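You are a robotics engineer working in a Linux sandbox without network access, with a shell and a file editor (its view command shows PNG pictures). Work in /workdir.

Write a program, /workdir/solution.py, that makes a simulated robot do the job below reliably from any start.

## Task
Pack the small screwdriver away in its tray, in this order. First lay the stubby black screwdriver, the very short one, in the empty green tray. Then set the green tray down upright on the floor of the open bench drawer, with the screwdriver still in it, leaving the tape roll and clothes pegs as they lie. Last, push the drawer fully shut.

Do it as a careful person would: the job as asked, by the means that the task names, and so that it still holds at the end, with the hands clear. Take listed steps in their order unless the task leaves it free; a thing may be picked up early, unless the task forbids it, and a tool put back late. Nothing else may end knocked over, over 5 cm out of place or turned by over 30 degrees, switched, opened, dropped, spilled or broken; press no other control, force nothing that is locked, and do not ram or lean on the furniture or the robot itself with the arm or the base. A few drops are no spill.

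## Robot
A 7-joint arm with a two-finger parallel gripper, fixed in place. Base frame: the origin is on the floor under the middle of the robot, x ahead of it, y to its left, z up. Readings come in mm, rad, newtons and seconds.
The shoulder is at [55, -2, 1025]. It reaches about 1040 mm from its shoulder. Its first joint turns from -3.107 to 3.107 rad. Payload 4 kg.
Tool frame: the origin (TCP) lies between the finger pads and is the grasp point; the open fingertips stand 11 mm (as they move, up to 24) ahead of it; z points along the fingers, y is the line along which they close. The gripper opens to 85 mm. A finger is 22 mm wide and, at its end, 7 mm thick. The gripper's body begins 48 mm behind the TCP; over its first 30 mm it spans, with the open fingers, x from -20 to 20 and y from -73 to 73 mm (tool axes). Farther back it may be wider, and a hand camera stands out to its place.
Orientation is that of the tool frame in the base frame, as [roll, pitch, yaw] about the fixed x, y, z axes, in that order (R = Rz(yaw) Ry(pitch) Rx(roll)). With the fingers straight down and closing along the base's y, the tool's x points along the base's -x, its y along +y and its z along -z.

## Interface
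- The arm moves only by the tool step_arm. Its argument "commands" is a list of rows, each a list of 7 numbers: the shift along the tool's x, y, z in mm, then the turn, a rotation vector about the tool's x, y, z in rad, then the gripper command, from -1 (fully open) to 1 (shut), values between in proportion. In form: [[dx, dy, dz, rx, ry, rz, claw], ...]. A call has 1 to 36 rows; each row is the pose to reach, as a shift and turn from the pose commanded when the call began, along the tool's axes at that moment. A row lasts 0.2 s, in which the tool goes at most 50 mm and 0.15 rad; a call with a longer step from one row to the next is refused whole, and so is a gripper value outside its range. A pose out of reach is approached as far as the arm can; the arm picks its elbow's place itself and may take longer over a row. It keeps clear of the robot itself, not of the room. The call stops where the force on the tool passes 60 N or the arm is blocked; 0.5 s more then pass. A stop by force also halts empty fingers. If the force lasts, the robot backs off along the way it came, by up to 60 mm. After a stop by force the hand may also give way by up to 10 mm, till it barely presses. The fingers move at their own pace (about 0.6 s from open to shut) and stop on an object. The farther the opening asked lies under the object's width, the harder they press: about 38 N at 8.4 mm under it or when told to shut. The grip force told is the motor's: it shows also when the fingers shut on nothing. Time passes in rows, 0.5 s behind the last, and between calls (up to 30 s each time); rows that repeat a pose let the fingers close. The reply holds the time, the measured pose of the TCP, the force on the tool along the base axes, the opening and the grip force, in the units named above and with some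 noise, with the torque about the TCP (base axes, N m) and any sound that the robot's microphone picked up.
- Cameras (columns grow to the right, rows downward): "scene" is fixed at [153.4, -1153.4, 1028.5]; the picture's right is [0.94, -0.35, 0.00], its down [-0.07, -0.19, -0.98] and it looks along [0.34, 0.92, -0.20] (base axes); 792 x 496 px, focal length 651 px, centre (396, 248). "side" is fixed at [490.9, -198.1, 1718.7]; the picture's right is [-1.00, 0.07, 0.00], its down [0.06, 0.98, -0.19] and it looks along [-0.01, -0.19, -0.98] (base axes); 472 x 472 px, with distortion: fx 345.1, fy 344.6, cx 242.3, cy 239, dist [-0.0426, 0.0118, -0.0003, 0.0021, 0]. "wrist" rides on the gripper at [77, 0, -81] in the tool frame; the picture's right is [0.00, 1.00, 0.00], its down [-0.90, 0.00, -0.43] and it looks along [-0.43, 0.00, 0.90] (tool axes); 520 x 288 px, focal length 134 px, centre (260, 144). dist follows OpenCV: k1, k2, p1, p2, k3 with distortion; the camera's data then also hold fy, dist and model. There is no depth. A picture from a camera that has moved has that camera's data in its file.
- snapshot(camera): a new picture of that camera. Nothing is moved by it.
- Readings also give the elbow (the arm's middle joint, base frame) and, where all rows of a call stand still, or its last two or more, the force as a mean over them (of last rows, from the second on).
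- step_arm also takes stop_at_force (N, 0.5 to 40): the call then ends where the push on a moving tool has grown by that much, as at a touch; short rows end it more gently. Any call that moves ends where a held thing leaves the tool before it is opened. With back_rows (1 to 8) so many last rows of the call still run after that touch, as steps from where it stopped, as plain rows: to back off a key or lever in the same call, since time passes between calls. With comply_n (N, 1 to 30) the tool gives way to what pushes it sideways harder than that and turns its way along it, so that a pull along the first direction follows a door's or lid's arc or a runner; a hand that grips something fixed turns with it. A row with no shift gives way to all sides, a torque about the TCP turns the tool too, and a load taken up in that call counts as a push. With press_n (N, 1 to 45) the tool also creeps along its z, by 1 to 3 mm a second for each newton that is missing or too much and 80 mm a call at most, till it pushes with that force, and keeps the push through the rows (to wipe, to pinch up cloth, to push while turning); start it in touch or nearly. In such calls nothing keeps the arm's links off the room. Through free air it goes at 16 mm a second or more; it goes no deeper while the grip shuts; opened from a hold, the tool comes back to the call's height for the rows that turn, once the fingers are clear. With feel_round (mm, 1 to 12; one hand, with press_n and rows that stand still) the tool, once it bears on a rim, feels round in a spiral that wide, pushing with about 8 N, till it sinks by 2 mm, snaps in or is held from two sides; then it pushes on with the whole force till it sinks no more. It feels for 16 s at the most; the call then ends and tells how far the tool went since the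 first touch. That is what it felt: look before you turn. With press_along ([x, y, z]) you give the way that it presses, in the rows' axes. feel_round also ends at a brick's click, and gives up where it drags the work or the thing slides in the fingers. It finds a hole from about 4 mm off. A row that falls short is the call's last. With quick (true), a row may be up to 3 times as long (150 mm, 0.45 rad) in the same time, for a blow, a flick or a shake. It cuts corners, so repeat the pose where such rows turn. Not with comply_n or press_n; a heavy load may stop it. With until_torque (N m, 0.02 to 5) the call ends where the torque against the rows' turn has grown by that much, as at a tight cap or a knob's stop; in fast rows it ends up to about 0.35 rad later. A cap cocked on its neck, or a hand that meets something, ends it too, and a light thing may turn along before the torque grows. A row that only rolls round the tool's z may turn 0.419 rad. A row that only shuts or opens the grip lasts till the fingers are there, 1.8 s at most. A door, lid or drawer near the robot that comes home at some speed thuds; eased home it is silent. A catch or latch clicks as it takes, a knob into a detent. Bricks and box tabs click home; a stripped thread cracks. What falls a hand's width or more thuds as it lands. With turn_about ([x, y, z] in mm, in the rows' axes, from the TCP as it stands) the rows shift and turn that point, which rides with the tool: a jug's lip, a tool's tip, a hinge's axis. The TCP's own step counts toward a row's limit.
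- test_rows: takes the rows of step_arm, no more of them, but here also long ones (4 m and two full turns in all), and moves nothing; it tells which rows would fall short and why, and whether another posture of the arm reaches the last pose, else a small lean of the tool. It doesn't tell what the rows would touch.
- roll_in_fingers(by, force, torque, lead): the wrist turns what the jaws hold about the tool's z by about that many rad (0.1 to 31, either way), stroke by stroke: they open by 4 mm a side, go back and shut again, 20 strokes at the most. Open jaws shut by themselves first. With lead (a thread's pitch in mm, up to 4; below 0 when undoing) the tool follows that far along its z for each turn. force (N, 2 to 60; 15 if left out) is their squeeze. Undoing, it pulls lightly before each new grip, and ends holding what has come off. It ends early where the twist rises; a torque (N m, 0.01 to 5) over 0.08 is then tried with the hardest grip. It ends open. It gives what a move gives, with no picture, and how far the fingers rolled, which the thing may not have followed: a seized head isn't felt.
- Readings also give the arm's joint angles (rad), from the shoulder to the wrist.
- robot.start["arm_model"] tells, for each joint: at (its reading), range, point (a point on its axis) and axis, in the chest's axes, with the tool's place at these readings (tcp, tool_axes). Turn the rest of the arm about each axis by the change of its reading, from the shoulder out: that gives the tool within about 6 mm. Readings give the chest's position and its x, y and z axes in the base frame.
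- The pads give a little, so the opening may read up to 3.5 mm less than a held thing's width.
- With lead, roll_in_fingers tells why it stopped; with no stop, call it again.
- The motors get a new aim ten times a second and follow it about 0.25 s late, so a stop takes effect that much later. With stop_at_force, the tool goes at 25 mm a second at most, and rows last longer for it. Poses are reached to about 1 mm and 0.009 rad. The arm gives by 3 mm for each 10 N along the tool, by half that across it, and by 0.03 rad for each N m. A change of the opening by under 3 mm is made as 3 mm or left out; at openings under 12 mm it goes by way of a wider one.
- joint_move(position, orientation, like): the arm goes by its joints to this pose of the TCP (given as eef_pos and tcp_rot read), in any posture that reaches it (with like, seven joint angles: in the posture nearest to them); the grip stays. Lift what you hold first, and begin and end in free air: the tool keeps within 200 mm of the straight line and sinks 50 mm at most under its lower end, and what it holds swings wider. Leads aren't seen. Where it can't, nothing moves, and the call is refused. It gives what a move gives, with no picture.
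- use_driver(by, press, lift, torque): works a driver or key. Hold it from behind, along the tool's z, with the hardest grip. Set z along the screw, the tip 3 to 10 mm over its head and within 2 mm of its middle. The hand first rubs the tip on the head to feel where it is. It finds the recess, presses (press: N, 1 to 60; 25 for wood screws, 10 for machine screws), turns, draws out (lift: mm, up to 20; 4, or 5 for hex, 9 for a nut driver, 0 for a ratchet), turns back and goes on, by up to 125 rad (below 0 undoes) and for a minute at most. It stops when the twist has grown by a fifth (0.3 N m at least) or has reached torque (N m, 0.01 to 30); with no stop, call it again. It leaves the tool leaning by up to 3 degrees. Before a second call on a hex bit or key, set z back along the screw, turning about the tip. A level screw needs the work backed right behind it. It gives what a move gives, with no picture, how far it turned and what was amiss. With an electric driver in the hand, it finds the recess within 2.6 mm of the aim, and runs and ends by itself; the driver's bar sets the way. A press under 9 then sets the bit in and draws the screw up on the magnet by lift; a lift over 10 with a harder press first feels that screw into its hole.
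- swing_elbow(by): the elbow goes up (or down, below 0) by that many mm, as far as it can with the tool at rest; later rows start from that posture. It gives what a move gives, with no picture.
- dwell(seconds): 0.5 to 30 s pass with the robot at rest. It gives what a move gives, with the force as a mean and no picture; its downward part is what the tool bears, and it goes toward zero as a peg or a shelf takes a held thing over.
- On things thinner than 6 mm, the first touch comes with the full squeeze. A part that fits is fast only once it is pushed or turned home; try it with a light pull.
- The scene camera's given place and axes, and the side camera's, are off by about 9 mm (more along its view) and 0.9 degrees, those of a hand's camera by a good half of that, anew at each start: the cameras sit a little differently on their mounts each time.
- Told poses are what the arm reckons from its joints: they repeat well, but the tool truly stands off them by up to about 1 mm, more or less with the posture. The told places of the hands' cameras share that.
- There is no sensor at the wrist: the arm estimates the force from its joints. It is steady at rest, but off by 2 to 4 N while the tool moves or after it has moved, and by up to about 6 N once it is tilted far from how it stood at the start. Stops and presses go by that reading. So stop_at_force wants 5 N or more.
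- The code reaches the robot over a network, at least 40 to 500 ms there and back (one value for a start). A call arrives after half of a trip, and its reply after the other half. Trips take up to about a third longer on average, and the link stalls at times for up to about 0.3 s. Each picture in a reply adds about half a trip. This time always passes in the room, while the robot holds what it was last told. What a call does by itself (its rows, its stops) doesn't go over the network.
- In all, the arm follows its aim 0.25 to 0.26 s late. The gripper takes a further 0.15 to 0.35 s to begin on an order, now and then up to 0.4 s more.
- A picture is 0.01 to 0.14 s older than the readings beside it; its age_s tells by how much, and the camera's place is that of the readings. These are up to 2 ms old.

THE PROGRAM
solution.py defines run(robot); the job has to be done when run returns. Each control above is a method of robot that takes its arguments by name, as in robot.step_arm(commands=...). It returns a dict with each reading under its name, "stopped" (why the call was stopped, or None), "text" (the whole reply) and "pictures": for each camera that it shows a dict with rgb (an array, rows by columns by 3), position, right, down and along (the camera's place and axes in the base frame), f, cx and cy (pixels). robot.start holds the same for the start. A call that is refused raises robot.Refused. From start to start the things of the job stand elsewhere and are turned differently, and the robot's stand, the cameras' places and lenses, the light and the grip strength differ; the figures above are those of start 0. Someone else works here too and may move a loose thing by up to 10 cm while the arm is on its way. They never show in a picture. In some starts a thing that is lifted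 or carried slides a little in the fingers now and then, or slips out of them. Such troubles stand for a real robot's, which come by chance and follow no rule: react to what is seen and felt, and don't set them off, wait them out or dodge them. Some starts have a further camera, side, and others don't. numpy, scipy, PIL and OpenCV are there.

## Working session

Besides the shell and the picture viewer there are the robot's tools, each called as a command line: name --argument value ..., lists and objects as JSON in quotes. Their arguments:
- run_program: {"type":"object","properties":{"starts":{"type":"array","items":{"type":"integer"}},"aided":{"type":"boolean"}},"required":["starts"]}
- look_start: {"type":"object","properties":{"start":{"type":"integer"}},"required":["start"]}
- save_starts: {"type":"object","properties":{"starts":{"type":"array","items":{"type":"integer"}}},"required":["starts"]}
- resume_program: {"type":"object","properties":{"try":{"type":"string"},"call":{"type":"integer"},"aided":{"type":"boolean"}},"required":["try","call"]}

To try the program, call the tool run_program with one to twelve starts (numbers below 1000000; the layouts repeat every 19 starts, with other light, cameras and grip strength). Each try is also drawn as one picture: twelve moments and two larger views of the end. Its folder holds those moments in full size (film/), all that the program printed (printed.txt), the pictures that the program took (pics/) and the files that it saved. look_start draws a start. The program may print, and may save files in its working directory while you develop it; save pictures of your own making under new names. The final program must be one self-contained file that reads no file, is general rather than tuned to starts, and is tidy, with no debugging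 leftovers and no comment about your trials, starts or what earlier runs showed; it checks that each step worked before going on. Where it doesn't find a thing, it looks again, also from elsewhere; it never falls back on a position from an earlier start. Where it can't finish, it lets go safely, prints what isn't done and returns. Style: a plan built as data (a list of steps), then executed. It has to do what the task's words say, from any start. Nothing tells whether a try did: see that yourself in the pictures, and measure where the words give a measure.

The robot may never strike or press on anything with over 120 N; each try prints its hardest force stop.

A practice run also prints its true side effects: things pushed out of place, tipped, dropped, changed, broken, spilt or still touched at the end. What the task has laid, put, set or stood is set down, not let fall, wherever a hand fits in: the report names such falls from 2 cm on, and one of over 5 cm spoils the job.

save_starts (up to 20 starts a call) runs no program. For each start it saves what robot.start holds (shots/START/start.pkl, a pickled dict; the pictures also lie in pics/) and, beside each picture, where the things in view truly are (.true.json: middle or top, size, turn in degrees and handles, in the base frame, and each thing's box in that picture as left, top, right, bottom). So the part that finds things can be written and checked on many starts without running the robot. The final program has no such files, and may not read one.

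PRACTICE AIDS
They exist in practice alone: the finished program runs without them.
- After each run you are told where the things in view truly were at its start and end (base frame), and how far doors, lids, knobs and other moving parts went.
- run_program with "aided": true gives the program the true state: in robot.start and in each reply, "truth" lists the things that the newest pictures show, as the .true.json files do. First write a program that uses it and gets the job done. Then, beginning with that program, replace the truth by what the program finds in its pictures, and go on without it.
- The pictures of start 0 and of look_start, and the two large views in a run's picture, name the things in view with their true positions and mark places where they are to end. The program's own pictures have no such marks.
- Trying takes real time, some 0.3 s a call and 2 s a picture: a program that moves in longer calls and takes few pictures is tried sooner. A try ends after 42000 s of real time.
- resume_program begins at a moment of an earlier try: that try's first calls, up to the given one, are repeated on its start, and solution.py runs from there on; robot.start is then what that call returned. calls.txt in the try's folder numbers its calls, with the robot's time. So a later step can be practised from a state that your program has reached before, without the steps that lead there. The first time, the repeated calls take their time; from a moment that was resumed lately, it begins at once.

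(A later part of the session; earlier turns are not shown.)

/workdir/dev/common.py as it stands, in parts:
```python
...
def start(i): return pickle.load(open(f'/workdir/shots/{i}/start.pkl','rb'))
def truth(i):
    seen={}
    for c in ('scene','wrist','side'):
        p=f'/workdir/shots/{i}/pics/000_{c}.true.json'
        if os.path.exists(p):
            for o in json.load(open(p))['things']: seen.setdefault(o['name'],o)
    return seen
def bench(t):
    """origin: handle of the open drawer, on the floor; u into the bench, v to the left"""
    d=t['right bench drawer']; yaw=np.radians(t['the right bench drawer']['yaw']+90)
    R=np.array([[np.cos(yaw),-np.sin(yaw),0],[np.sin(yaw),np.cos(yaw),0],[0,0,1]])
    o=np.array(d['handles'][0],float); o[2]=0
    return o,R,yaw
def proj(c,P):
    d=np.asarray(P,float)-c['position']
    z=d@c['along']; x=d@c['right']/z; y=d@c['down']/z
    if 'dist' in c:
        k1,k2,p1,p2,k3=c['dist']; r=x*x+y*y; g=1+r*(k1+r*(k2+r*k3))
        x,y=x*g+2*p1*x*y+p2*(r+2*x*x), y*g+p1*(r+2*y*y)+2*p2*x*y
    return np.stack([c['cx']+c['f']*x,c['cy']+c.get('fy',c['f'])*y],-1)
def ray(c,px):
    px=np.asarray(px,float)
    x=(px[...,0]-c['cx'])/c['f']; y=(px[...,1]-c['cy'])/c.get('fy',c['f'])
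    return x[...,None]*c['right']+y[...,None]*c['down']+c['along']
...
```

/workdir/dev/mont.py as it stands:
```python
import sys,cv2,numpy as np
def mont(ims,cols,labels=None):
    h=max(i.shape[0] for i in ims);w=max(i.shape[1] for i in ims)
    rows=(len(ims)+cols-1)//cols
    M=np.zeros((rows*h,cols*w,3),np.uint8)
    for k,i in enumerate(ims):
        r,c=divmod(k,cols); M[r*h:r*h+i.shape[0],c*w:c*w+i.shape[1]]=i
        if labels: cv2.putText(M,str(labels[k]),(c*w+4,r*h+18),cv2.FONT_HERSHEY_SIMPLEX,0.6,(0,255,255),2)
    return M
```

```bash
cd /workdir && cat > solution.py <<'E'
import numpy as np, pickle
from scipy.spatial.transform import Rotation as Rot
np.set_printoptions(precision=1,suppress=True,linewidth=170)
def run(robot):
    st=[robot.start]; log=[]
    def pose(): return np.array(st[0]['eef_pos']),Rot.from_euler('xyz',st[0]['tcp_rot']).as_matrix()
    def go(p,R,g=-1):
        p0,R0=pose(); d=R0.T@(p-p0); w=Rot.from_matrix(R0.T@R).as_rotvec()
        n=int(max(np.linalg.norm(d)/40,np.linalg.norm(w)/0.12,2))+1
        rows=[[*(d*k/n),*(w*k/n),g] for k in range(1,n+1)]
        print('test',robot.test_rows(commands=rows))
        r=robot.step_arm(commands=rows); st[0]=r
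        print(r['text'],list(r['pictures']),[k for k in r])
    def snap(c,tag):
        r=robot.snapshot(camera=c); log.append((tag,c,r)); return r
    T={t['name']:t for t in robot.start['truth']}
    d=T['right bench drawer']; yaw=np.radians(T['the right bench drawer']['yaw']+90)
    B=Rot.from_euler('z',yaw).as_matrix(); o=np.array(d['handles'][0]); o[2]=0
    def down(a,lean=0):
        return B@Rot.from_euler('z',np.radians(a)).as_matrix()@np.diag([1.,-1,-1])@Rot.from_euler('y',np.radians(lean)).as_matrix()
    W=lambda u,v,z:o+B@np.array([u,v,z])
    go(W(100,0,1000),down(-100)); snap('wrist','a'); snap('scene','a')
    go(W(150,0,900),down(-90)); r=snap('wrist','b'); print(r['text'],[k for k in r]); snap('scene','b')
    go(W(150,-150,850),down(0)); snap('wrist','c'); snap('scene','c')
    go(W(150,-150,850),down(0),1); snap('wrist','d'); snap('scene','d')
    go(W(150,-150,850),down(-110),1); snap('wrist','e'); snap('scene','e')
    go(W(150,-150,850),down(-20),0.4); snap('wrist','f'); snap('scene','f')
    go(W(150,0,900),down(0,25),-1); snap('wrist','g'); snap('scene','g')
    go(W(360,221,860),down(0,0),-1); snap('wrist','h'); snap('scene','h')
    go(W(360,221,810),down(0,0),-1); snap('wrist','i'); snap('scene','i')
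    go(W(380,-100,850),down(-40,25),-1); snap('wrist','j'); snap('scene','j')
    pickle.dump(log,open('survey.pkl','wb'))
E
```

```text
(no output)
```

run_program --starts '[0]' --aided true

```text
start 0: the program ran to its end; ended at 44 s after 40 calls; force stops 0; side effects: none; picture: runs/003_start0/film.png
truly, at the start (base frame, mm): stubby screwdriver middle [652.0, -150.0, 765.0], turned -90.0 degrees; the green parts tray top [694.0, -521.0, 753.0], turned 117.0 degrees; green parts tray middle [694.0, -521.0, 762.0], turned 117.0 degrees; the right bench drawer top [490.0, -371.0, 600.0], turned -90.0 degrees; right bench drawer middle [484.0, -371.0, 623.0], slid to 250.0 (shut 0.0, open 330.0)
truly, at the end (base frame, mm): stubby screwdriver middle [637.0, -100.0, 765.0], turned -90.0 degrees; the green parts tray top [694.0, -521.0, 753.0], turned 117.0 degrees; green parts tray middle [694.0, -521.0, 762.0], turned 117.0 degrees; the right bench drawer top [490.0, -371.0, 600.0], turned -90.0 degrees; right bench drawer middle [484.0, -371.0, 623.0], slid to 250.0 (shut 0.0, open 330.0); jaw of the yellow spare peg middle [521.0, -372.0, 615.0], turned to -0.0 degrees (shut 0.0, open 22.0); clothes peg middle [519.0, -368.0, 601.0], turned -70.0 degrees; jaw of the red spare peg middle [470.0, -362.0, 615.0], turned to -0.0 degrees (shut 0.0, open 22.0); clothes peg middle [469.0, -358.0, 601.0], turned -80.0 degrees; black screwdriver middle [993.0, -620.0, 838.0], turned -147.0 degrees; scrap of clear wrapping film middle [916.0, -675.0, 830.0], its own corners [[896.0, -638.0, 825.0], [886.0, -707.0, 825.0], [935.0, -710.0, 825.0], [944.0, -651.0, 825.0]], 87% lying open; jaw of the blue spare peg middle [420.0,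 -352.0, 615.0], turned to -0.0 degrees (shut 0.0, open 22.0); clothes peg middle [420.0, -348.0, 601.0], turned -90.0 degrees; cross-head screw middle [1004.0, -481.0, 829.0], turned -62.0 degrees; long cross-head screw middle [1006.0, -458.0, 829.0], turned -37.0 degrees; cross-head screw middle [1015.0, -487.0, 829.0], turned -78.0 degrees
truly, parts that move: right bench drawer slides from 0 (shut) to 330 (open) mm: 250 at the start, 250 to 250 on the way, 250 at the end; jaw of the blue spare peg turns from 0 (shut) to 22 (open) degrees: -0 at the start, -0 to -0 on the way, -0 at the end; jaw of the red spare peg turns from 0 (shut) to 22 (open) degrees: -0 at the start, -0 to -0 on the way, -0 at the end; jaw of the yellow spare peg turns from 0 (shut) to 22 (open) degrees: -0 at the start, -0 to -0 on the way, -0 at the end
5.0]], 'moves': 'slides', 'axis': [-1.0, 0.0, 0.0], 'now': 250.0, 'shut_open': [0.0, 330.0]}, {'name': 'masking tape', 'centre': [470.0, -200.0, 612.0], 'size': [112.0, 112.0, 25.0], 'yaw': -90.0, 'tilt': 0, 'foot_top_z': [600.0, 625.0]}, {'name': 'jaw of the yellow spare peg', 'centre': [521.0, -372.0, 615.0], 'moves': 'turns', 'axis': [-0.94, -0.34, 0.0], 'pivot': [521.0, -372.0, 609.0], 'now': -0.0, 'shut_open': [0.0, 22.0]}, {'name': 'clothes peg', 'centre': [519.0, -368.0, 601.0], 'size': [78.0, 15.0, 17.0], 'yaw': -70.0, 'tilt': 10, 'foot_top_z': [586.0, 617.0]}, {'name': 'jaw of the red spare peg', 'centre': [470.0, -362.0, 615.0], 'moves': 'turns', 'axis': [-0.98, -0.17, 0.0], 'pivot': [470.0, -362.0, 609.0], 'now': -0.0, 'shut_open': [0.0, 22.0]}, {'name': 'clothes peg', 'centre': [469.0, -358.0, 601.0], 'size': [78.0, 15.0, 17.0], 'yaw': -80.0, 'tilt': 10, 'foot_top_z': [586.0, 617.0]}, {'name': 'jaw of the blue spare peg', 'centre':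 [420.0, -352.0, 615.0], 'moves': 'turns', 'axis': [-1.0, 0.0, 0.0], 'pivot': [420.0, -352.0, 609.0], 'now': -0.0, 'shut_open': [0.0, 22.0]}, {'name': 'clothes peg', 'centre': [420.0, -348.0, 601.0], 'size': [78.0, 15.0, 17.0], 'yaw': -90.0, 'tilt': 10, 'foot_top_z': [586.0, 617.0]}, {'name': 'cross-head screw', 'centre': [874.0, 124.0, 758.0], 'size': [12.0, 12.0, 29.0], 'yaw': 174.0, 'tilt': 83, 'foot_top_z': [749.0, 768.0]}, {'name': 'cross-head screw', 'centre': [863.0, 150.0, 758.0], 'size': [12.0, 12.0, 29.0], 'yaw': -82.0, 'tilt': 83, 'foot_top_z': [749.0, 768.0]}, {'name': 'cross-head screw', 'centre': [901.0, 127.0, 758.0], 'size': [12.0, 12.0, 29.0], 'yaw': -54.0, 'tilt': 83, 'foot_top_z': [749.0, 768.0]}, {'name': 'red screw tray', 'centre': [880.0, 160.0, 762.0], 'size': [130.0, 90.0, 25.0], 'yaw': -90.0, 'tilt': 0, 'foot_top_z': [750.0, 775.0]}], 'pictures': {}}
clock: 42.5
eef_pos: [643.1, -470.8, 848.5]
tcp_rot: [-3.135, -0.433, -0.702]
wrist_force: [3.0, 1.4, 0.2]
moment: [-0.11, 0.68, -0.24]
width: 85.1
grasp_force: 0.1
joint angles: [-0.86, 0.984, -0.415, 1.091, 0.527, 0.719, -0.335]
elbow: [283.1, -269.0, 1260.0]
joints allow a turn about the tool's z of: [3.491, -3.665]
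chest position: [-0.0, -0.1, 1024.9]
chest axes: [[1.0, -0.0001, 0.0], [0.0001, 1.0, 0.0], [0.0, 0.0, 1.0]] [] ['stopped', 'text', 'clock', 'eef_pos', 'tcp_rot', 'wrist_force', 'moment', 'width', 'grasp_force', 'joint angles', 'elbow', "joints allow a turn about the tool's z of", 'chest position', 'chest axes', 'truth', 'pictures']
```

```bash
cd /workdir && ls runs/003_start0 runs/003_start0/pics | head -80; cut -c1-400 runs/003_start0/printed.txt | head -60; cat runs/003_start0/calls.txt | head -12 | cut -c1-200
```

```text
runs/003_start0:
calls.txt
film
film.png
pics
printed.txt
solution.py
survey.pkl

runs/003_start0/pics:
000_scene.json
000_scene.png
000_side.json
000_side.png
000_wrist.json
000_wrist.png
003_wrist.json
003_wrist.png
004_scene.json
004_scene.png
007_wrist.json
007_wrist.png
008_scene.json
008_scene.png
011_wrist.json
011_wrist.png
012_scene.json
012_scene.png
015_wrist.json
015_wrist.png
016_scene.json
016_scene.png
019_wrist.json
019_wrist.png
021_scene.json
021_scene.png
024_wrist.json
024_wrist.png
025_scene.json
025_scene.png
028_wrist.json
028_wrist.png
029_scene.json
029_scene.png
032_wrist.json
032_wrist.png
033_scene.json
033_scene.png
036_wrist.json
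036_wrist.png
037_scene.json
037_scene.png
040_wrist.json
040_wrist.png
041_scene.json
041_scene.png
test {'stopped': None, 'text': 'every row is in reach', 'every row is in reach': '', 'truth': [{'name': 'stubby screwdriver', 'centre': [652.0, -150.0, 765.0], 'size': [34.0, 29.0, 95.0], 'yaw': -90.0, 'tilt': 90, 'foot_top_z': [750.0, 779.0], 'handles': [[632.0, -150.0, 765.0]]}, {'name': 'the green parts tray', 'top': [694.0, -521.0, 753.0], 'size': [110.0, 70.0], 'yaw': 117.0}, {'name': 'green 
clock: 3.6
eef_pos: [364.0, -370.4, 1000.0]
tcp_rot: [-3.141, 0.003, -1.741]
wrist_force: [2.2, -0.9, 0.4]
moment: [0.0, 0.32, 0.02]
width: 85.1
grasp_force: 0.1
joint angles: [-1.084, 0.466, -0.305, 1.428, 0.14, 1.272, -0.976]
elbow: [142.9, -167.9, 1401.9]
joints allow a turn about the tool's z of: [2.269, -4.887]
chest position: [-0.0, -0.0, 1024.9]
chest axes: [[1.0, 0.0, 0.0], [0.0, 1.0, -0.0001], [0.0, 0.0001, 1.0]] [] ['stopped', 'text', 'clock', 'eef_pos', 'tcp_rot', 'wrist_force', 'moment', 'width', 'grasp_force', 'joint angles', 'elbow', "joints allow a turn about the tool's z of", 'chest position', 'chest axes', 'truth', 'pictures']
test {'stopped': None, 'text': 'every row is in reach', 'every row is in reach': '', 'truth': [{'name': 'stubby screwdriver', 'centre': [652.0, -150.0, 765.0], 'size': [34.0, 29.0, 95.0], 'yaw': -90.0, 'tilt': 90, 'foot_top_z': [750.0, 779.0], 'handles': [[632.0, -150.0, 765.0]]}, {'name': 'the green parts tray', 'top': [694.0, -521.0, 753.0], 'size': [110.0, 70.0], 'yaw': 117.0}, {'name': 'green 
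clock: 6.7
eef_pos: [414.3, -371.9, 899.8]
tcp_rot: [-3.14, -0.002, -1.576]
wrist_force: [0.9, 1.7, 1.4]
moment: [-0.25, 0.26, -0.04]
width: 85.1
grasp_force: 0.2
joint angles: [-1.009, 0.642, -0.328, 1.48, 0.223, 1.054, -0.946]
elbow: [188.9, -215.0, 1363.0]
joints allow a turn about the tool's z of: [3.142, -4.712]
chest position: [-0.0, -0.1, 1024.9]
chest axes: [[1.0, 0.0, 0.0], [0.0, 1.0, 0.0], [0.0, 0.0, 1.0]] [] ['stopped', 'text', 'clock', 'eef_pos', 'tcp_rot', 'wrist_force', 'moment', 'width', 'grasp_force', 'joint angles', 'elbow', "joints allow a turn about the tool's z of", 'chest position', 'chest axes', 'truth', 'pictures']
taken ['stopped', 'text', 'taken', 'truth', 'pictures']
test {'stopped': None, 'text': 'every row is in reach', 'every row is in reach': '', 'truth': [{'name': 'stubby screwdriver', 'centre': [652.0, -150.0, 765.0], 'size': [34.0, 29.0, 95.0], 'yaw': -90.0, 'tilt': 90, 'foot_top_z': [750.0, 779.0], 'handles': [[632.0, -150.0, 765.0]]}, {'name': 'the green parts tray', 'top': [694.0, -521.0, 753.0], 'size': [110.0, 70.0], 'yaw': 117.0}, {'name': 'green 
clock: 12.2
eef_pos: [413.0, -521.4, 850.2]
tcp_rot: [-3.14, -0.002, 0.002]
wrist_force: [3.4, 2.6, -1.1]
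moment: [-0.27, 0.62, 0.19]
width: 85.1
grasp_force: 0.1
joint angles: [-1.234, 1.025, -0.656, 0.998, 0.574, 1.279, 0.67]
elbow: [172.0, -340.1, 1247.1]
joints allow a turn about the tool's z of: [4.363, -2.618]
chest position: [-0.0, -0.1, 1024.9]
chest axes: [[1.0, 0.0, 0.0], [0.0, 1.0, 0.0], [0.0, 0.0, 1.0]] [] ['stopped', 'text', 'clock', 'eef_pos', 'tcp_rot', 'wrist_force', 'moment', 'width', 'grasp_force', 'joint angles', 'elbow', "joints allow a turn about the tool's z of", 'chest position', 'chest axes', 'truth', 'pictures']
test {'stopped': None, 'text': 'every row is in reach', 'every row is in reach': '', 'truth': [{'name': 'stubby screwdriver', 'centre': [652.0, -150.0, 765.0], 'size': [34.0, 29.0, 95.0], 'yaw': -90.0, 'tilt': 90, 'foot_top_z': [750.0, 779.0], 'handles': [[632.0, -150.0, 765.0]]}, {'name': 'the green parts tray', 'top': [694.0, -521.0, 753.0], 'size': [110.0, 70.0], 'yaw': 117.0}, {'name': 'green 
clock: 15.8
eef_pos: [414.9, -520.6, 850.5]
tcp_rot: [3.135, 0.001, -0.002]
wrist_force: [0.6, 2.4, -0.4]
moment: [-0.34, 0.21, 0.05]
width: 0.0
grasp_force: 30.8
joint angles: [-1.227, 1.019, -0.651, 1.009, 0.578, 1.271, 0.658]
elbow: [174.0, -337.8, 1249.1]
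joints allow a turn about the tool's z of: [4.363, -2.618]
chest position: [-0.0, -0.1, 1024.9]
chest axes: [[1.0, 0.0, 0.0], [0.0, 1.0, 0.0], [0.0, 0.0, 1.0]] [] ['stopped', 'text', 'clock', 'eef_pos', 'tcp_rot', 'wrist_force', 'moment', 'width', 'grasp_force', 'joint angles', 'elbow', "joints allow a turn about the tool's z of", 'chest position', 'chest axes', 'truth', 'pictures']
test {'stopped': None, 'text': 'every row is in reach', 'every row is in reach': '', 'truth': [{'name': 'stubby screwdriver', 'centre': [652.0, -150.0, 765.0], 'size': [34.0, 29.0, 95.0], 'yaw': -90.0, 'tilt': 90, 'foot_top_z': [750.0, 779.0], 'handles': [[632.0, -150.0, 765.0]]}, {'name': 'the green parts tray', 'top': [694.0, -521.0, 753.0], 'size': [110.0, 70.0], 'yaw': 117.0}, {'name': 'green 
clock: 21.6
eef_pos: [413.5, -520.7, 849.5]
tcp_rot: [3.136, 0.003, -1.923]
wrist_force: [2.7, 1.1, -0.2]
moment: [-0.12, 0.52, -0.09]
width: 0.0
1 0.2 s test_rows
2 3.6 s step_arm
3 4.0 s snapshot
4 4.6 s snapshot
5 5.2 s test_rows
6 6.7 s step_arm
7 7.2 s snapshot
8 7.8 s snapshot
9 8.4 s test_rows
10 12.2 s step_arm
11 12.6 s snapshot
12 13.2 s snapshot
```

View /workdir/runs/003_start0/film.png

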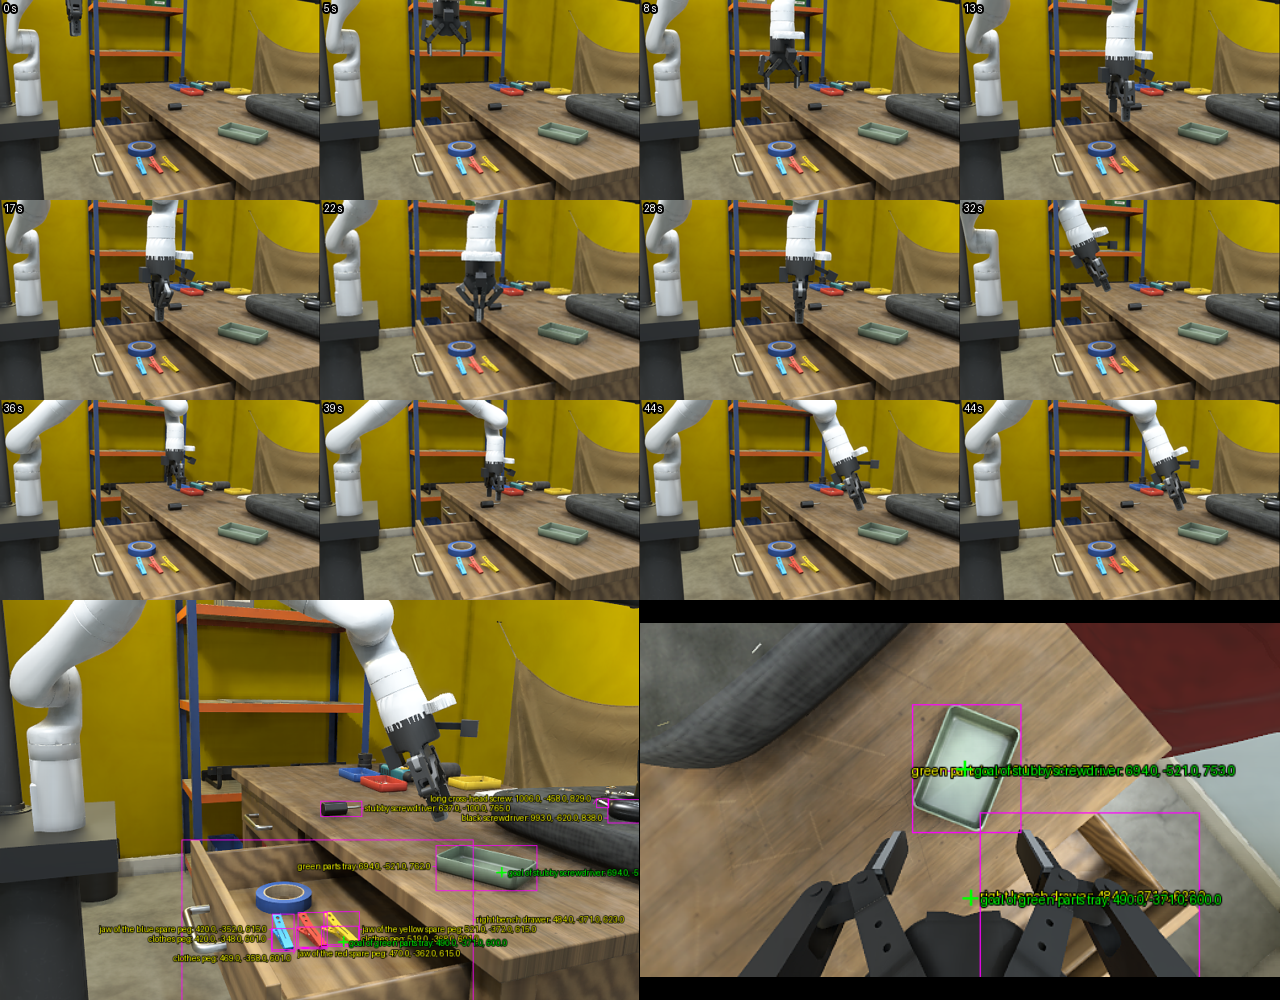

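```bash
cd /workdir && python3 -c "
import sys; sys.path.insert(0,'dev')
from common import *
L=pickle.load(open('runs/003_start0/survey.pkl','rb'))
ims=[cv2.resize(r['pictures'][c]['rgb'][...,::-1],None,fx=1.3,fy=1.3,interpolation=cv2.INTER_CUBIC) for t,c,r in L if c=='wrist']
cv2.imwrite('dev/a.png',mont(ims,3,[t for t,c,r in L if c=='wrist']))
ims=[cv2.resize(r['pictures'][c]['rgb'][0:330,290:530,::-1],None,fx=2,fy=2,interpolation=cv2.INTER_CUBIC) for t,c,r in L if c=='scene' and t in 'cdef']
cv2.imwrite('dev/b.png',mont(ims,4))
"; grep -E "^(eef_pos|tcp_rot|width|grasp)" runs/003_start0/printed.txt | paste - - - -
```

```text
eef_pos: [364.0, -370.4, 1000.0]	tcp_rot: [-3.141, 0.003, -1.741]	width: 85.1	grasp_force: 0.1
eef_pos: [414.3, -371.9, 899.8]	tcp_rot: [-3.14, -0.002, -1.576]	width: 85.1	grasp_force: 0.2
eef_pos: [413.0, -521.4, 850.2]	tcp_rot: [-3.14, -0.002, 0.002]	width: 85.1	grasp_force: 0.1
eef_pos: [414.9, -520.6, 850.5]	tcp_rot: [3.135, 0.001, -0.002]	width: 0.0	grasp_force: 30.8
eef_pos: [413.5, -520.7, 849.5]	tcp_rot: [3.136, 0.003, -1.923]	width: 0.0	grasp_force: 31.1
eef_pos: [413.9, -521.1, 849.9]	tcp_rot: [3.142, 0.0, -0.347]	width: 26.0	grasp_force: 0.1
eef_pos: [414.1, -370.6, 900.1]	tcp_rot: [3.138, -0.433, 0.002]	width: 85.1	grasp_force: 0.1
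eef_pos: [624.1, -150.4, 860.5]	tcp_rot: [-3.138, -0.004, -0.003]	width: 85.1	grasp_force: 0.0
eef_pos: [624.0, -150.7, 811.1]	tcp_rot: [3.138, 0.002, 0.007]	width: 85.1	grasp_force: 0.1
eef_pos: [643.1, -470.8, 848.5]	tcp_rot: [-3.135, -0.433, -0.702]	width: 85.1	grasp_force: 0.1
```

View /workdir/dev/a.png

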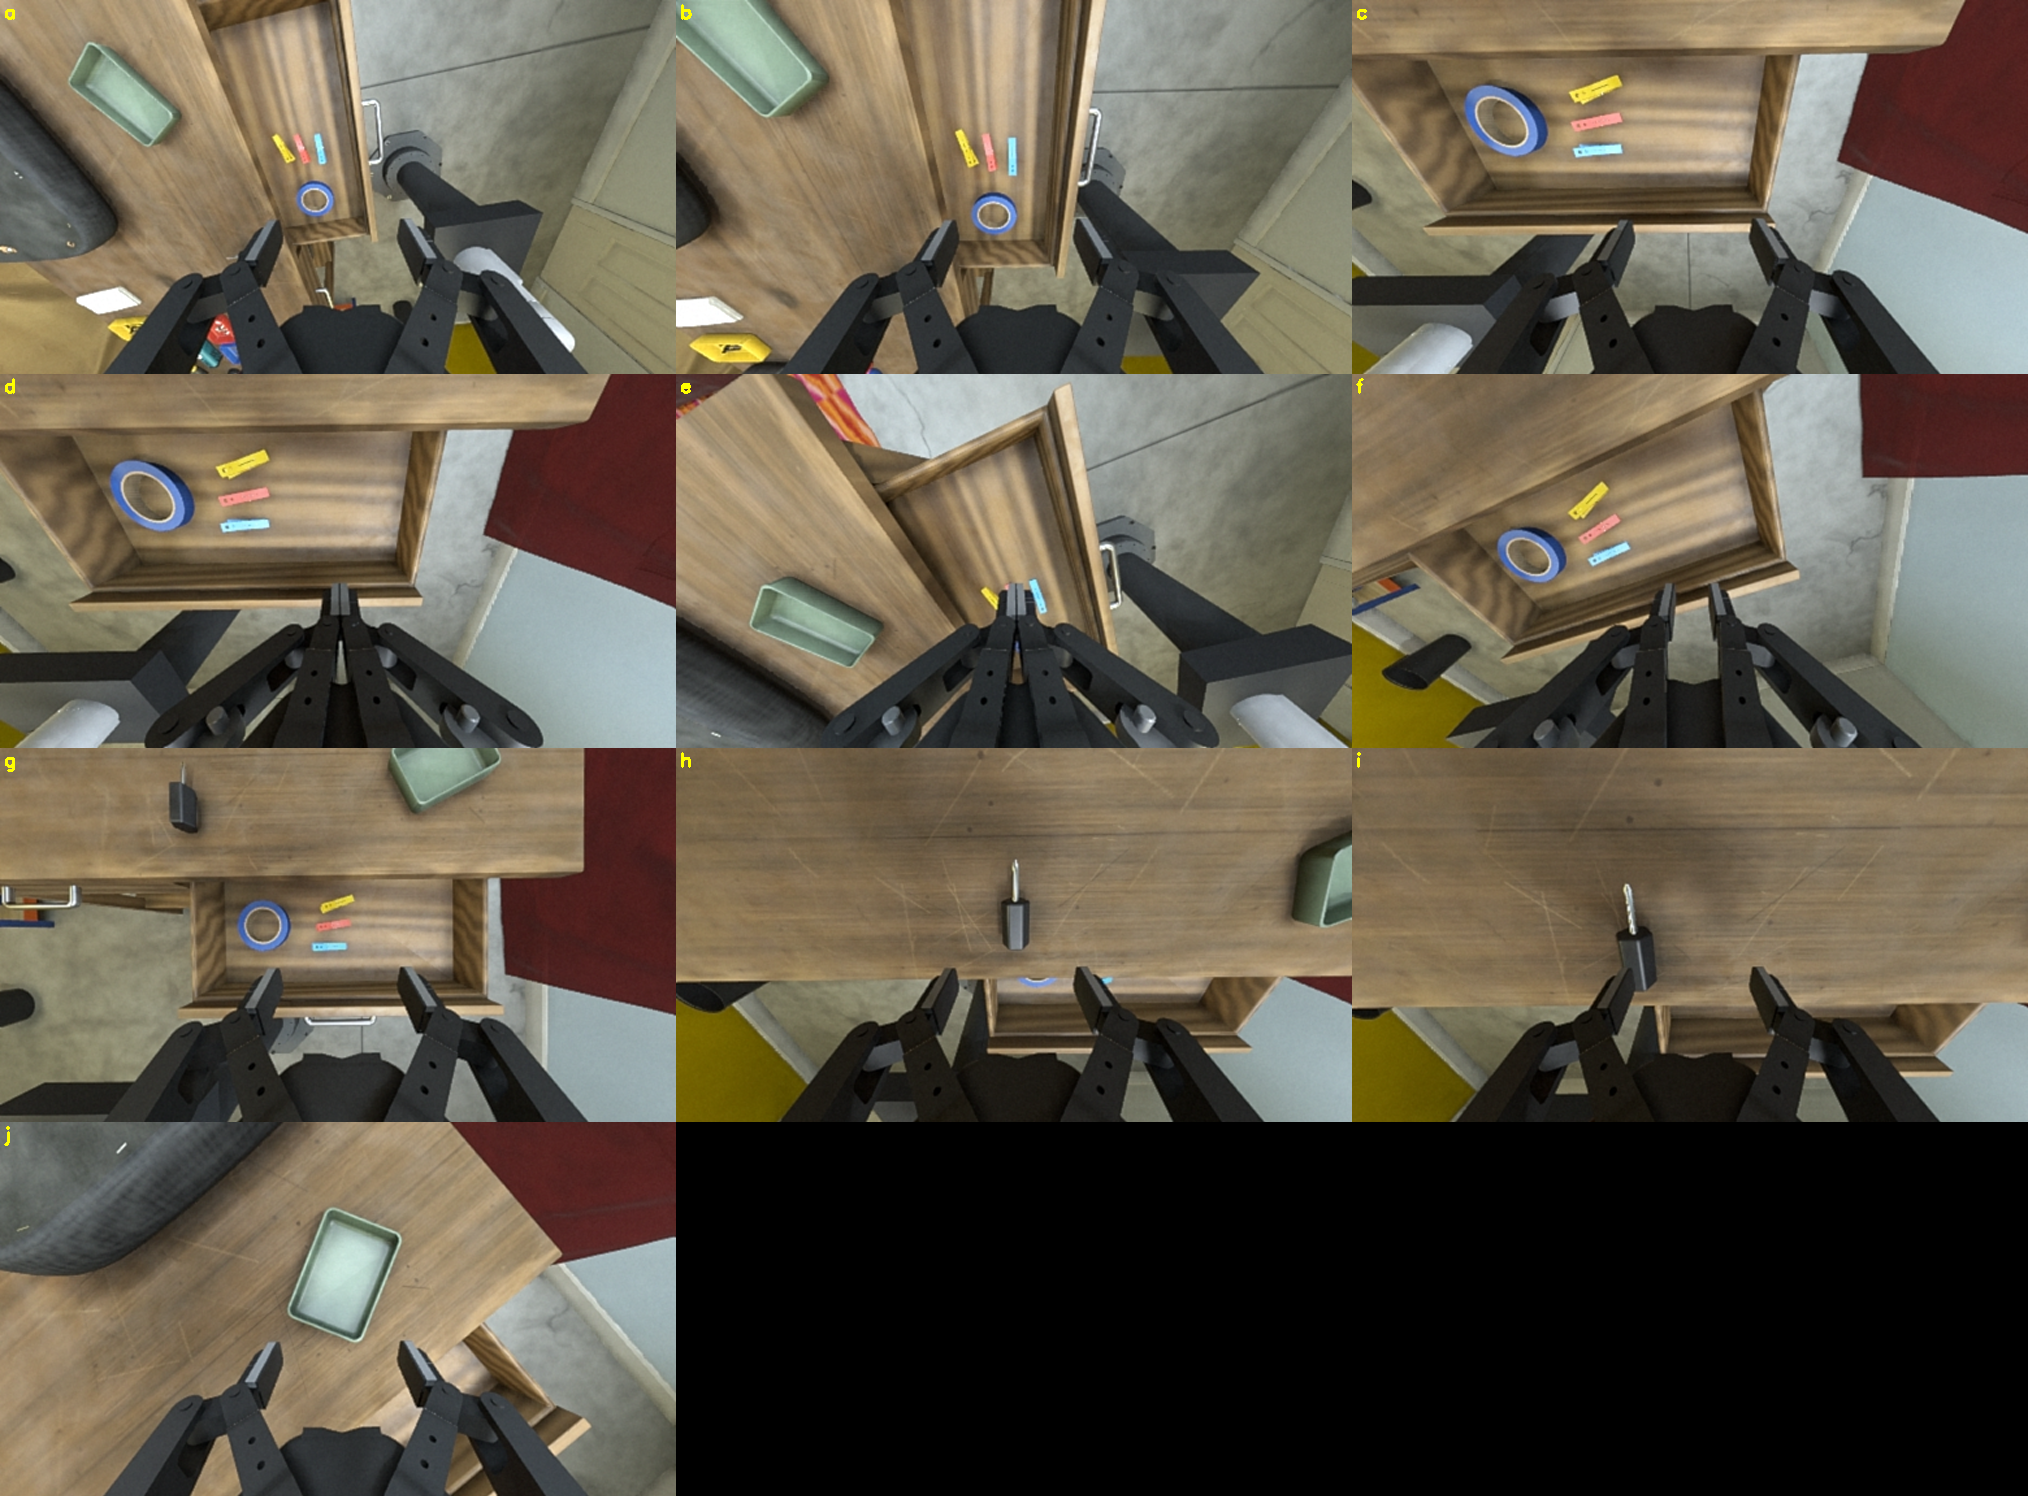

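View /workdir/dev/b.png

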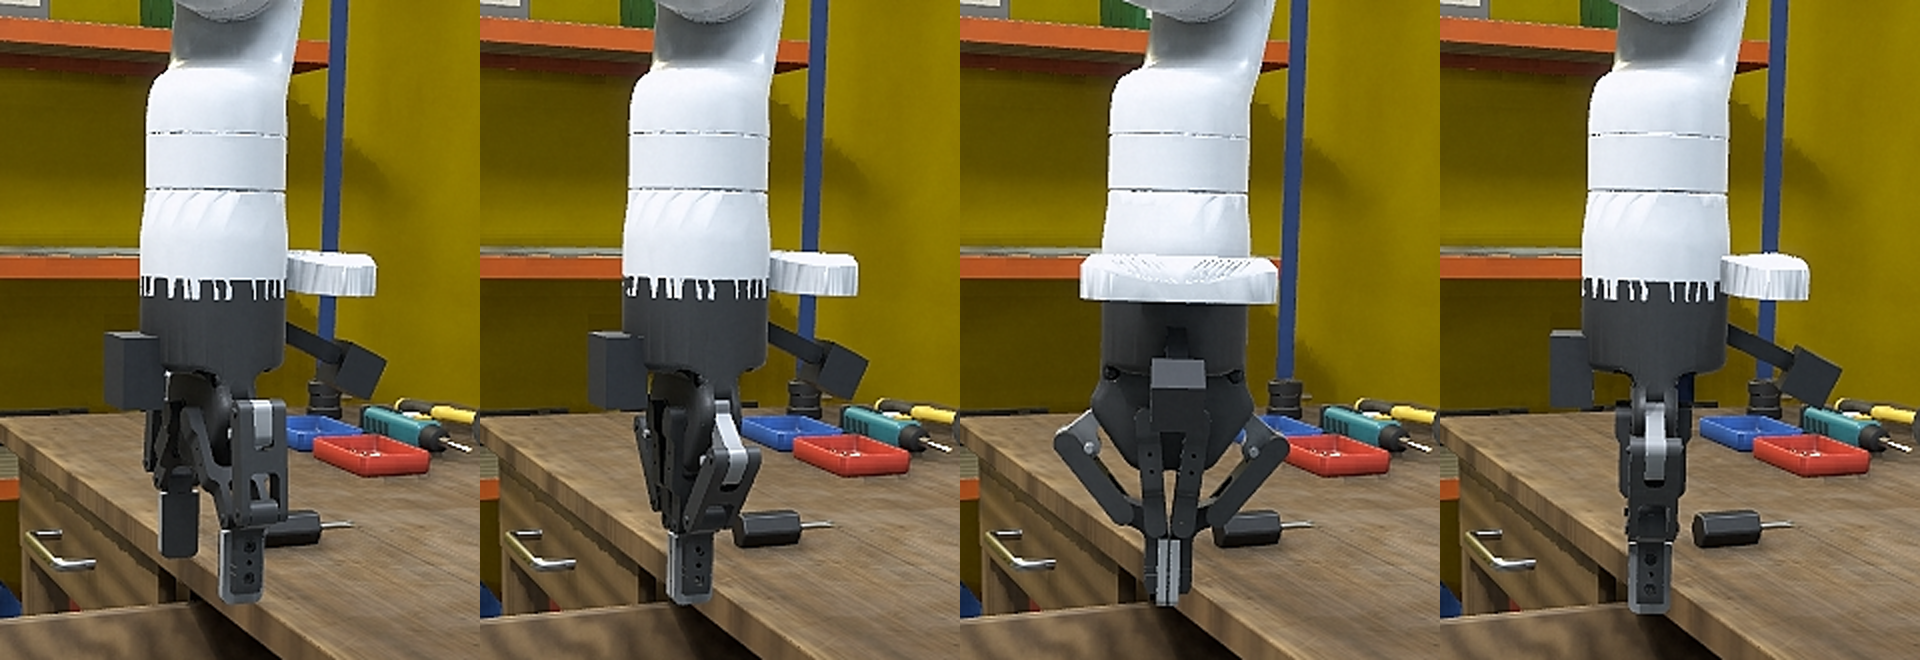

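```bash
cd /workdir && cat > dev/wire.py <<'E'
from common import *
def box(u0,u1,v0,v1,z0,z1):
    E=[]
    for z in (z0,z1):
        E+=[((u0,v0,z),(u1,v0,z)),((u0,v1,z),(u1,v1,z)),((u0,v0,z),(u0,v1,z)),((u1,v0,z),(u1,v1,z))]
    for u in (u0,u1):
        for v in (v0,v1): E.append(((u,v,z0),(u,v,z1)))
    return E
def draw(c,E,o,R,s=3,col=(0,255,0),im=None):
    if im is None: im=cv2.resize(c['rgb'][...,::-1],None,fx=s,fy=s,interpolation=cv2.INTER_CUBIC)
    for a,b in E:
        P=o+np.linspace(a,b,40)@R.T
        P=P[(P-c['position'])@c['along']>20]
        for p in (proj(c,P))*s:
            if abs(p).max()<1e4: cv2.circle(im,(int(p[0]),int(p[1])),1,col,-1)
    return im
if __name__=='__main__':
    L=pickle.load(open('runs/003_start0/survey.pkl','rb'))
    o,R,yaw=bench(truth(0))
    W={t:r['pictures'][c] for t,c,r in L if c=='wrist'}
    E=box(40,58,-283,283,582,718)+box(286,900,-340,900,718,750)+box(70,400,-265,265,600,695)+[((0,-60,655),(0,60,655))]
    cv2.imwrite('dev/a.png',mont([draw(W[k],E,o,R,2) for k in 'agde'],2))
E
python3 dev/wire.py
```

```text
(no output)
```

View /workdir/dev/a.png

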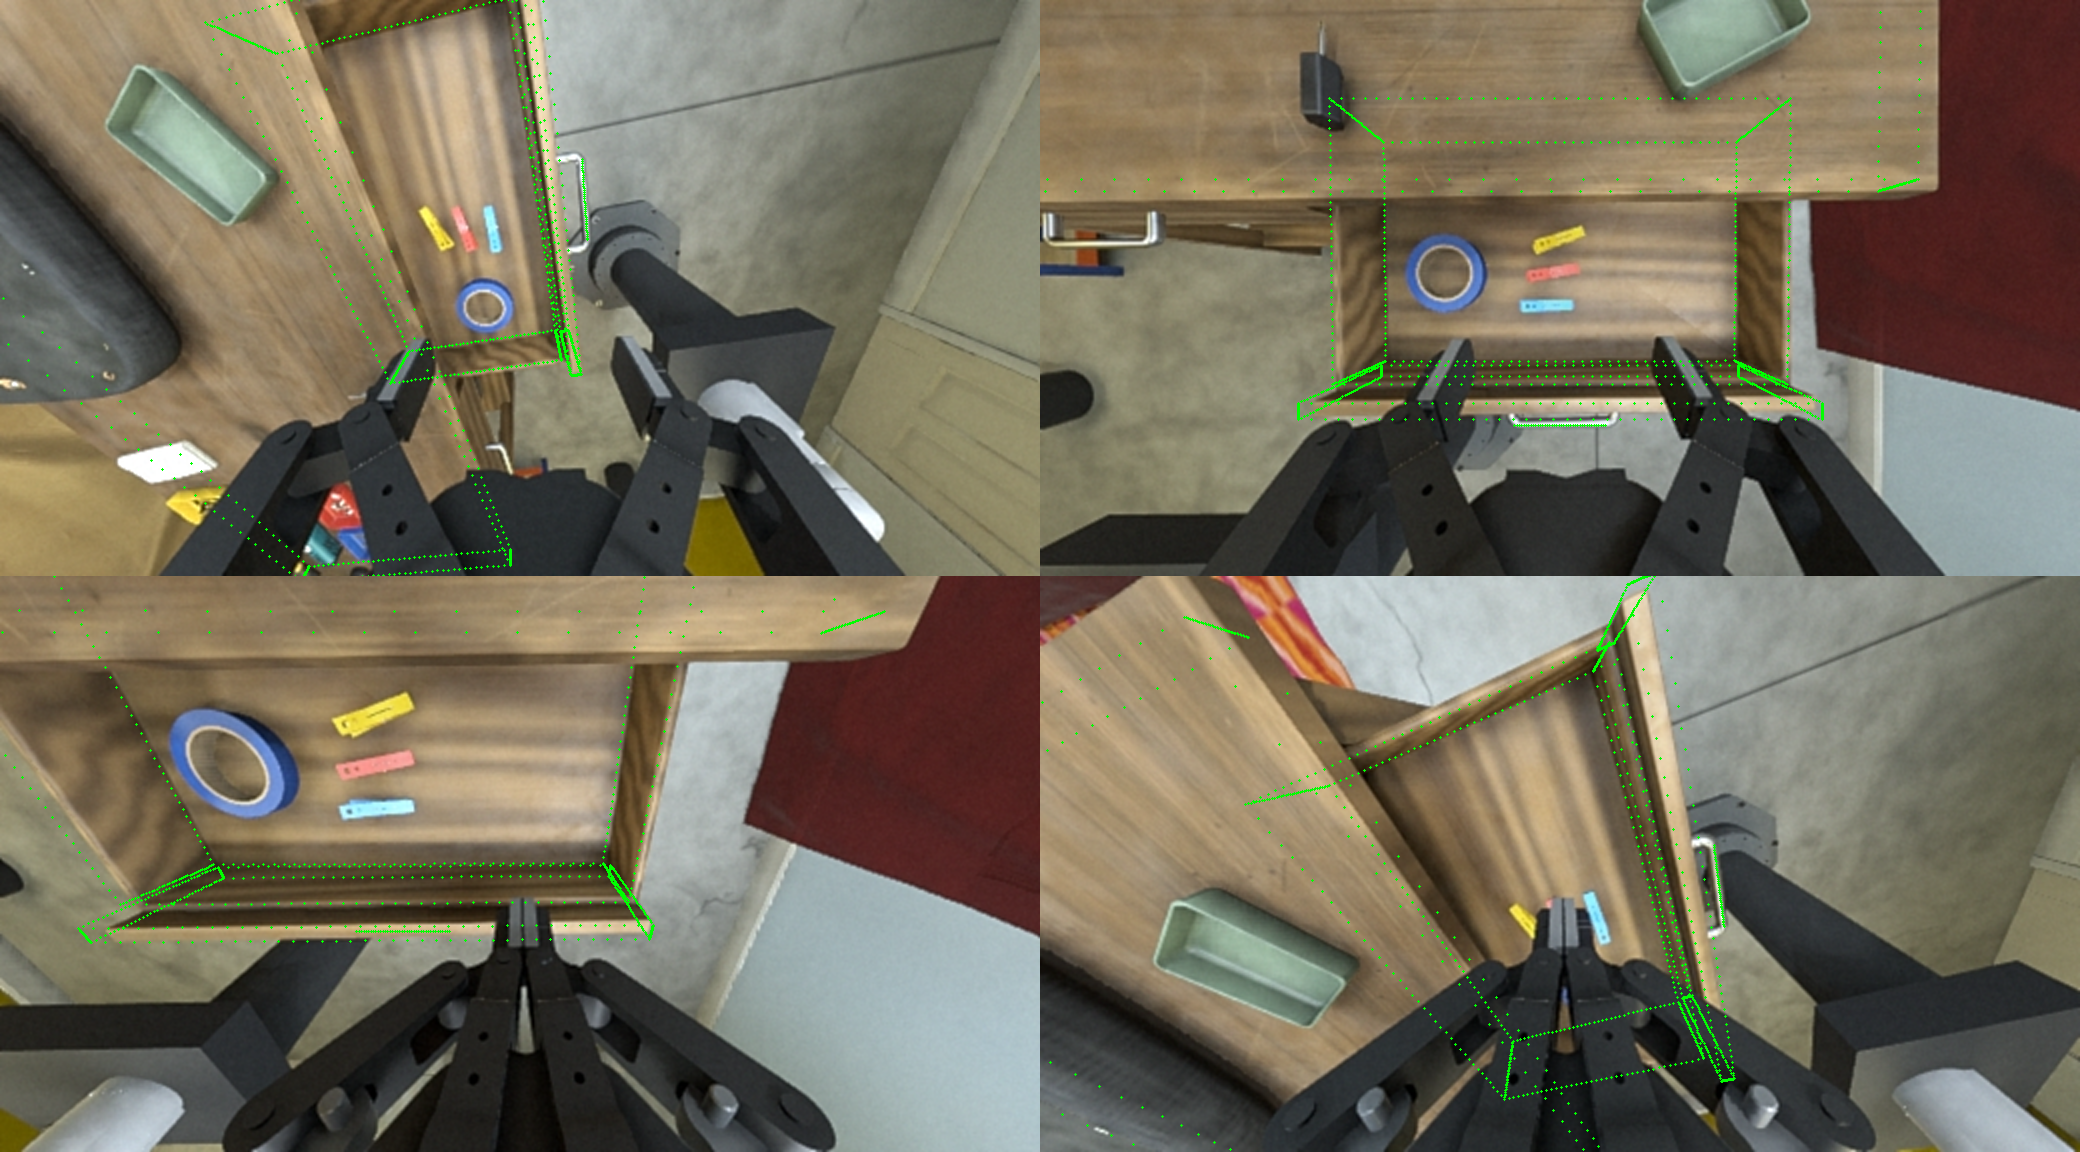

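```bash
cd /workdir && cat > dev/tri.py <<'E'
from common import *
def tri(obs):
    A=np.zeros((3,3));b=np.zeros(3);rs=[]
    for c,px,(o,R,_) in obs:
        r=ray(c,np.array(px,float))@R; r/=np.linalg.norm(r); p=(c['position']-o)@R
        M=np.eye(3)-np.outer(r,r);A+=M;b+=M@p; rs.append((M,p))
    X=np.linalg.solve(A,b)
    return X,np.array([np.linalg.norm(M@(X-p)) for M,p in rs])
if __name__=='__main__':
    L=pickle.load(open('runs/003_start0/survey.pkl','rb'))
    F=bench(truth(0))
    W={t:r['pictures'][c] for t,c,r in L if c=='wrist'}
    def T(n,**k): print(n,*tri([(W[a],np.array(p)/2,F) for a,p in k.items()]))
    T('bench corner',g=(898,189),d=(905,71),j=(561/1.3*2,(1252-1122)/1.3*2))
    T('front top right outer',g=(772,410),d=(648,354),e=(608,16))
    T('front top left outer',g=(275,415),d=(108,362),a=(580,372))
    T('front top right inner',g=(768,397),d=(645,343),e=(586,24))
    T('floor fr',g=(695,362),d=(603,290),e=(553,97))
    T('floor fl',g=(347,364),d=(215,290),a=(556,333))
    T('wall top fr',g=(742,383),d=(630,324),e=(571,62))
    S=lambda i:(start(i)['pictures']['scene'],bench(truth(i)))
    def U(n,d): print(n,*tri([(S(i)[0],p,S(i)[1]) for i,p in d.items()]))
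    U('bench corner',{0:(621,446),6:(578,358),7:(1459-792,378),2:(376,745-496),1:(1156-792,221),11:(1378-792,1395-992),12:(469,211),8:(752,862-496)})
    U('bench corner low',{0:(623,472),6:(578,381),7:(1457-792,391),2:(376,758-496),1:(1156-792,233),11:(1378-792,1424-992),12:(469,225),8:(752,880-496)})
    U('chair column top',{7:(1505-792,55),12:(114,-5),8:(660,-20)})
    U('chair col base',{7:(1493-792,185),12:(128,148),8:(646,630-496),5:(822-792,1200-992)})
E
python3 dev/tri.py; python3 -c "
import sys; sys.path.insert(0,'dev')
from common import *
def rect(c,o,R,z,u0,u1,v0,v1,res):
    U,V=np.meshgrid(np.arange(u1,u0,-res),np.arange(v1,v0,-res),indexing='ij')
    P=o+np.stack([U,V,np.full_like(U,z)],-1)@R.T
    p=proj(c,P).astype(np.float32)-0.5
    im=cv2.remap(c['rgb'][...,::-1].copy(),p[...,0],p[...,1],cv2.INTER_CUBIC)
    for u in range(0,u1,100): cv2.putText(im,str(u),(0,int((u1-u)/res)),0,0.4,(0,255,255),1); cv2.line(im,(0,int((u1-u)/res)),(im.shape[1],int((u1-u)/res)),(0,120,120),1)
    for v in range(-400,v1,100): cv2.putText(im,str(v),(int((v1-v)/res),10),0,0.4,(0,255,255),1); cv2.line(im,(int((v1-v)/res),0),(int((v1-v)/res),im.shape[0]),(0,120,120),1)
    return im
ims=[]
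for i in (6,11):
    o,R,y=bench(truth(i)); ims.append(rect(start(i)['pictures']['side'],o,R,760.,-100,1200,-500,1000,1.5))
cv2.imwrite('dev/a.png',mont(ims,2))
r=range(19,38)
cv2.imwrite('dev/b.png',mont([cv2.resize(cv2.imread(f'shots/{i}/pics/000_scene.png'),None,fx=.6,fy=.6,interpolation=cv2.INTER_AREA) for i in r],4,list(r)))
"
```

```text
bench corner [ 279.  -380.   734.4] [3.3 3.8 0.7]
front top right outer [  46.7 -279.3  711.9] [1.3 2.9 2.4]
front top left outer [ 40.7 276.3 711.6] [3.9 1.2 4.9]
front top right inner [  57.9 -279.4  706.4] [1.8 1.  0.8]
floor fr [  70.6 -262.4  606.8] [1.1 1.4 1.5]
floor fl [ 67.8 265.8 601. ] [3.5 2.  4.8]
wall top fr [  66.  -269.6  683.4] [1.5 1.7 0.7]
bench corner [ 269.  -367.2  752.3] [16.8 10.5 15.1 15.1 30.8 17.9 11.6 19.2]
bench corner low [ 269.8 -369.6  726.7] [14.8 10.  14.1 16.1 32.  17.7  8.5 17.7]
chair column top [ 873.2 -117.4 1159.1] [12.2  5.2 16.4]
chair col base [ 886.9 -131.1  871.3] [14.5  8.6 12.5  8.7]
```

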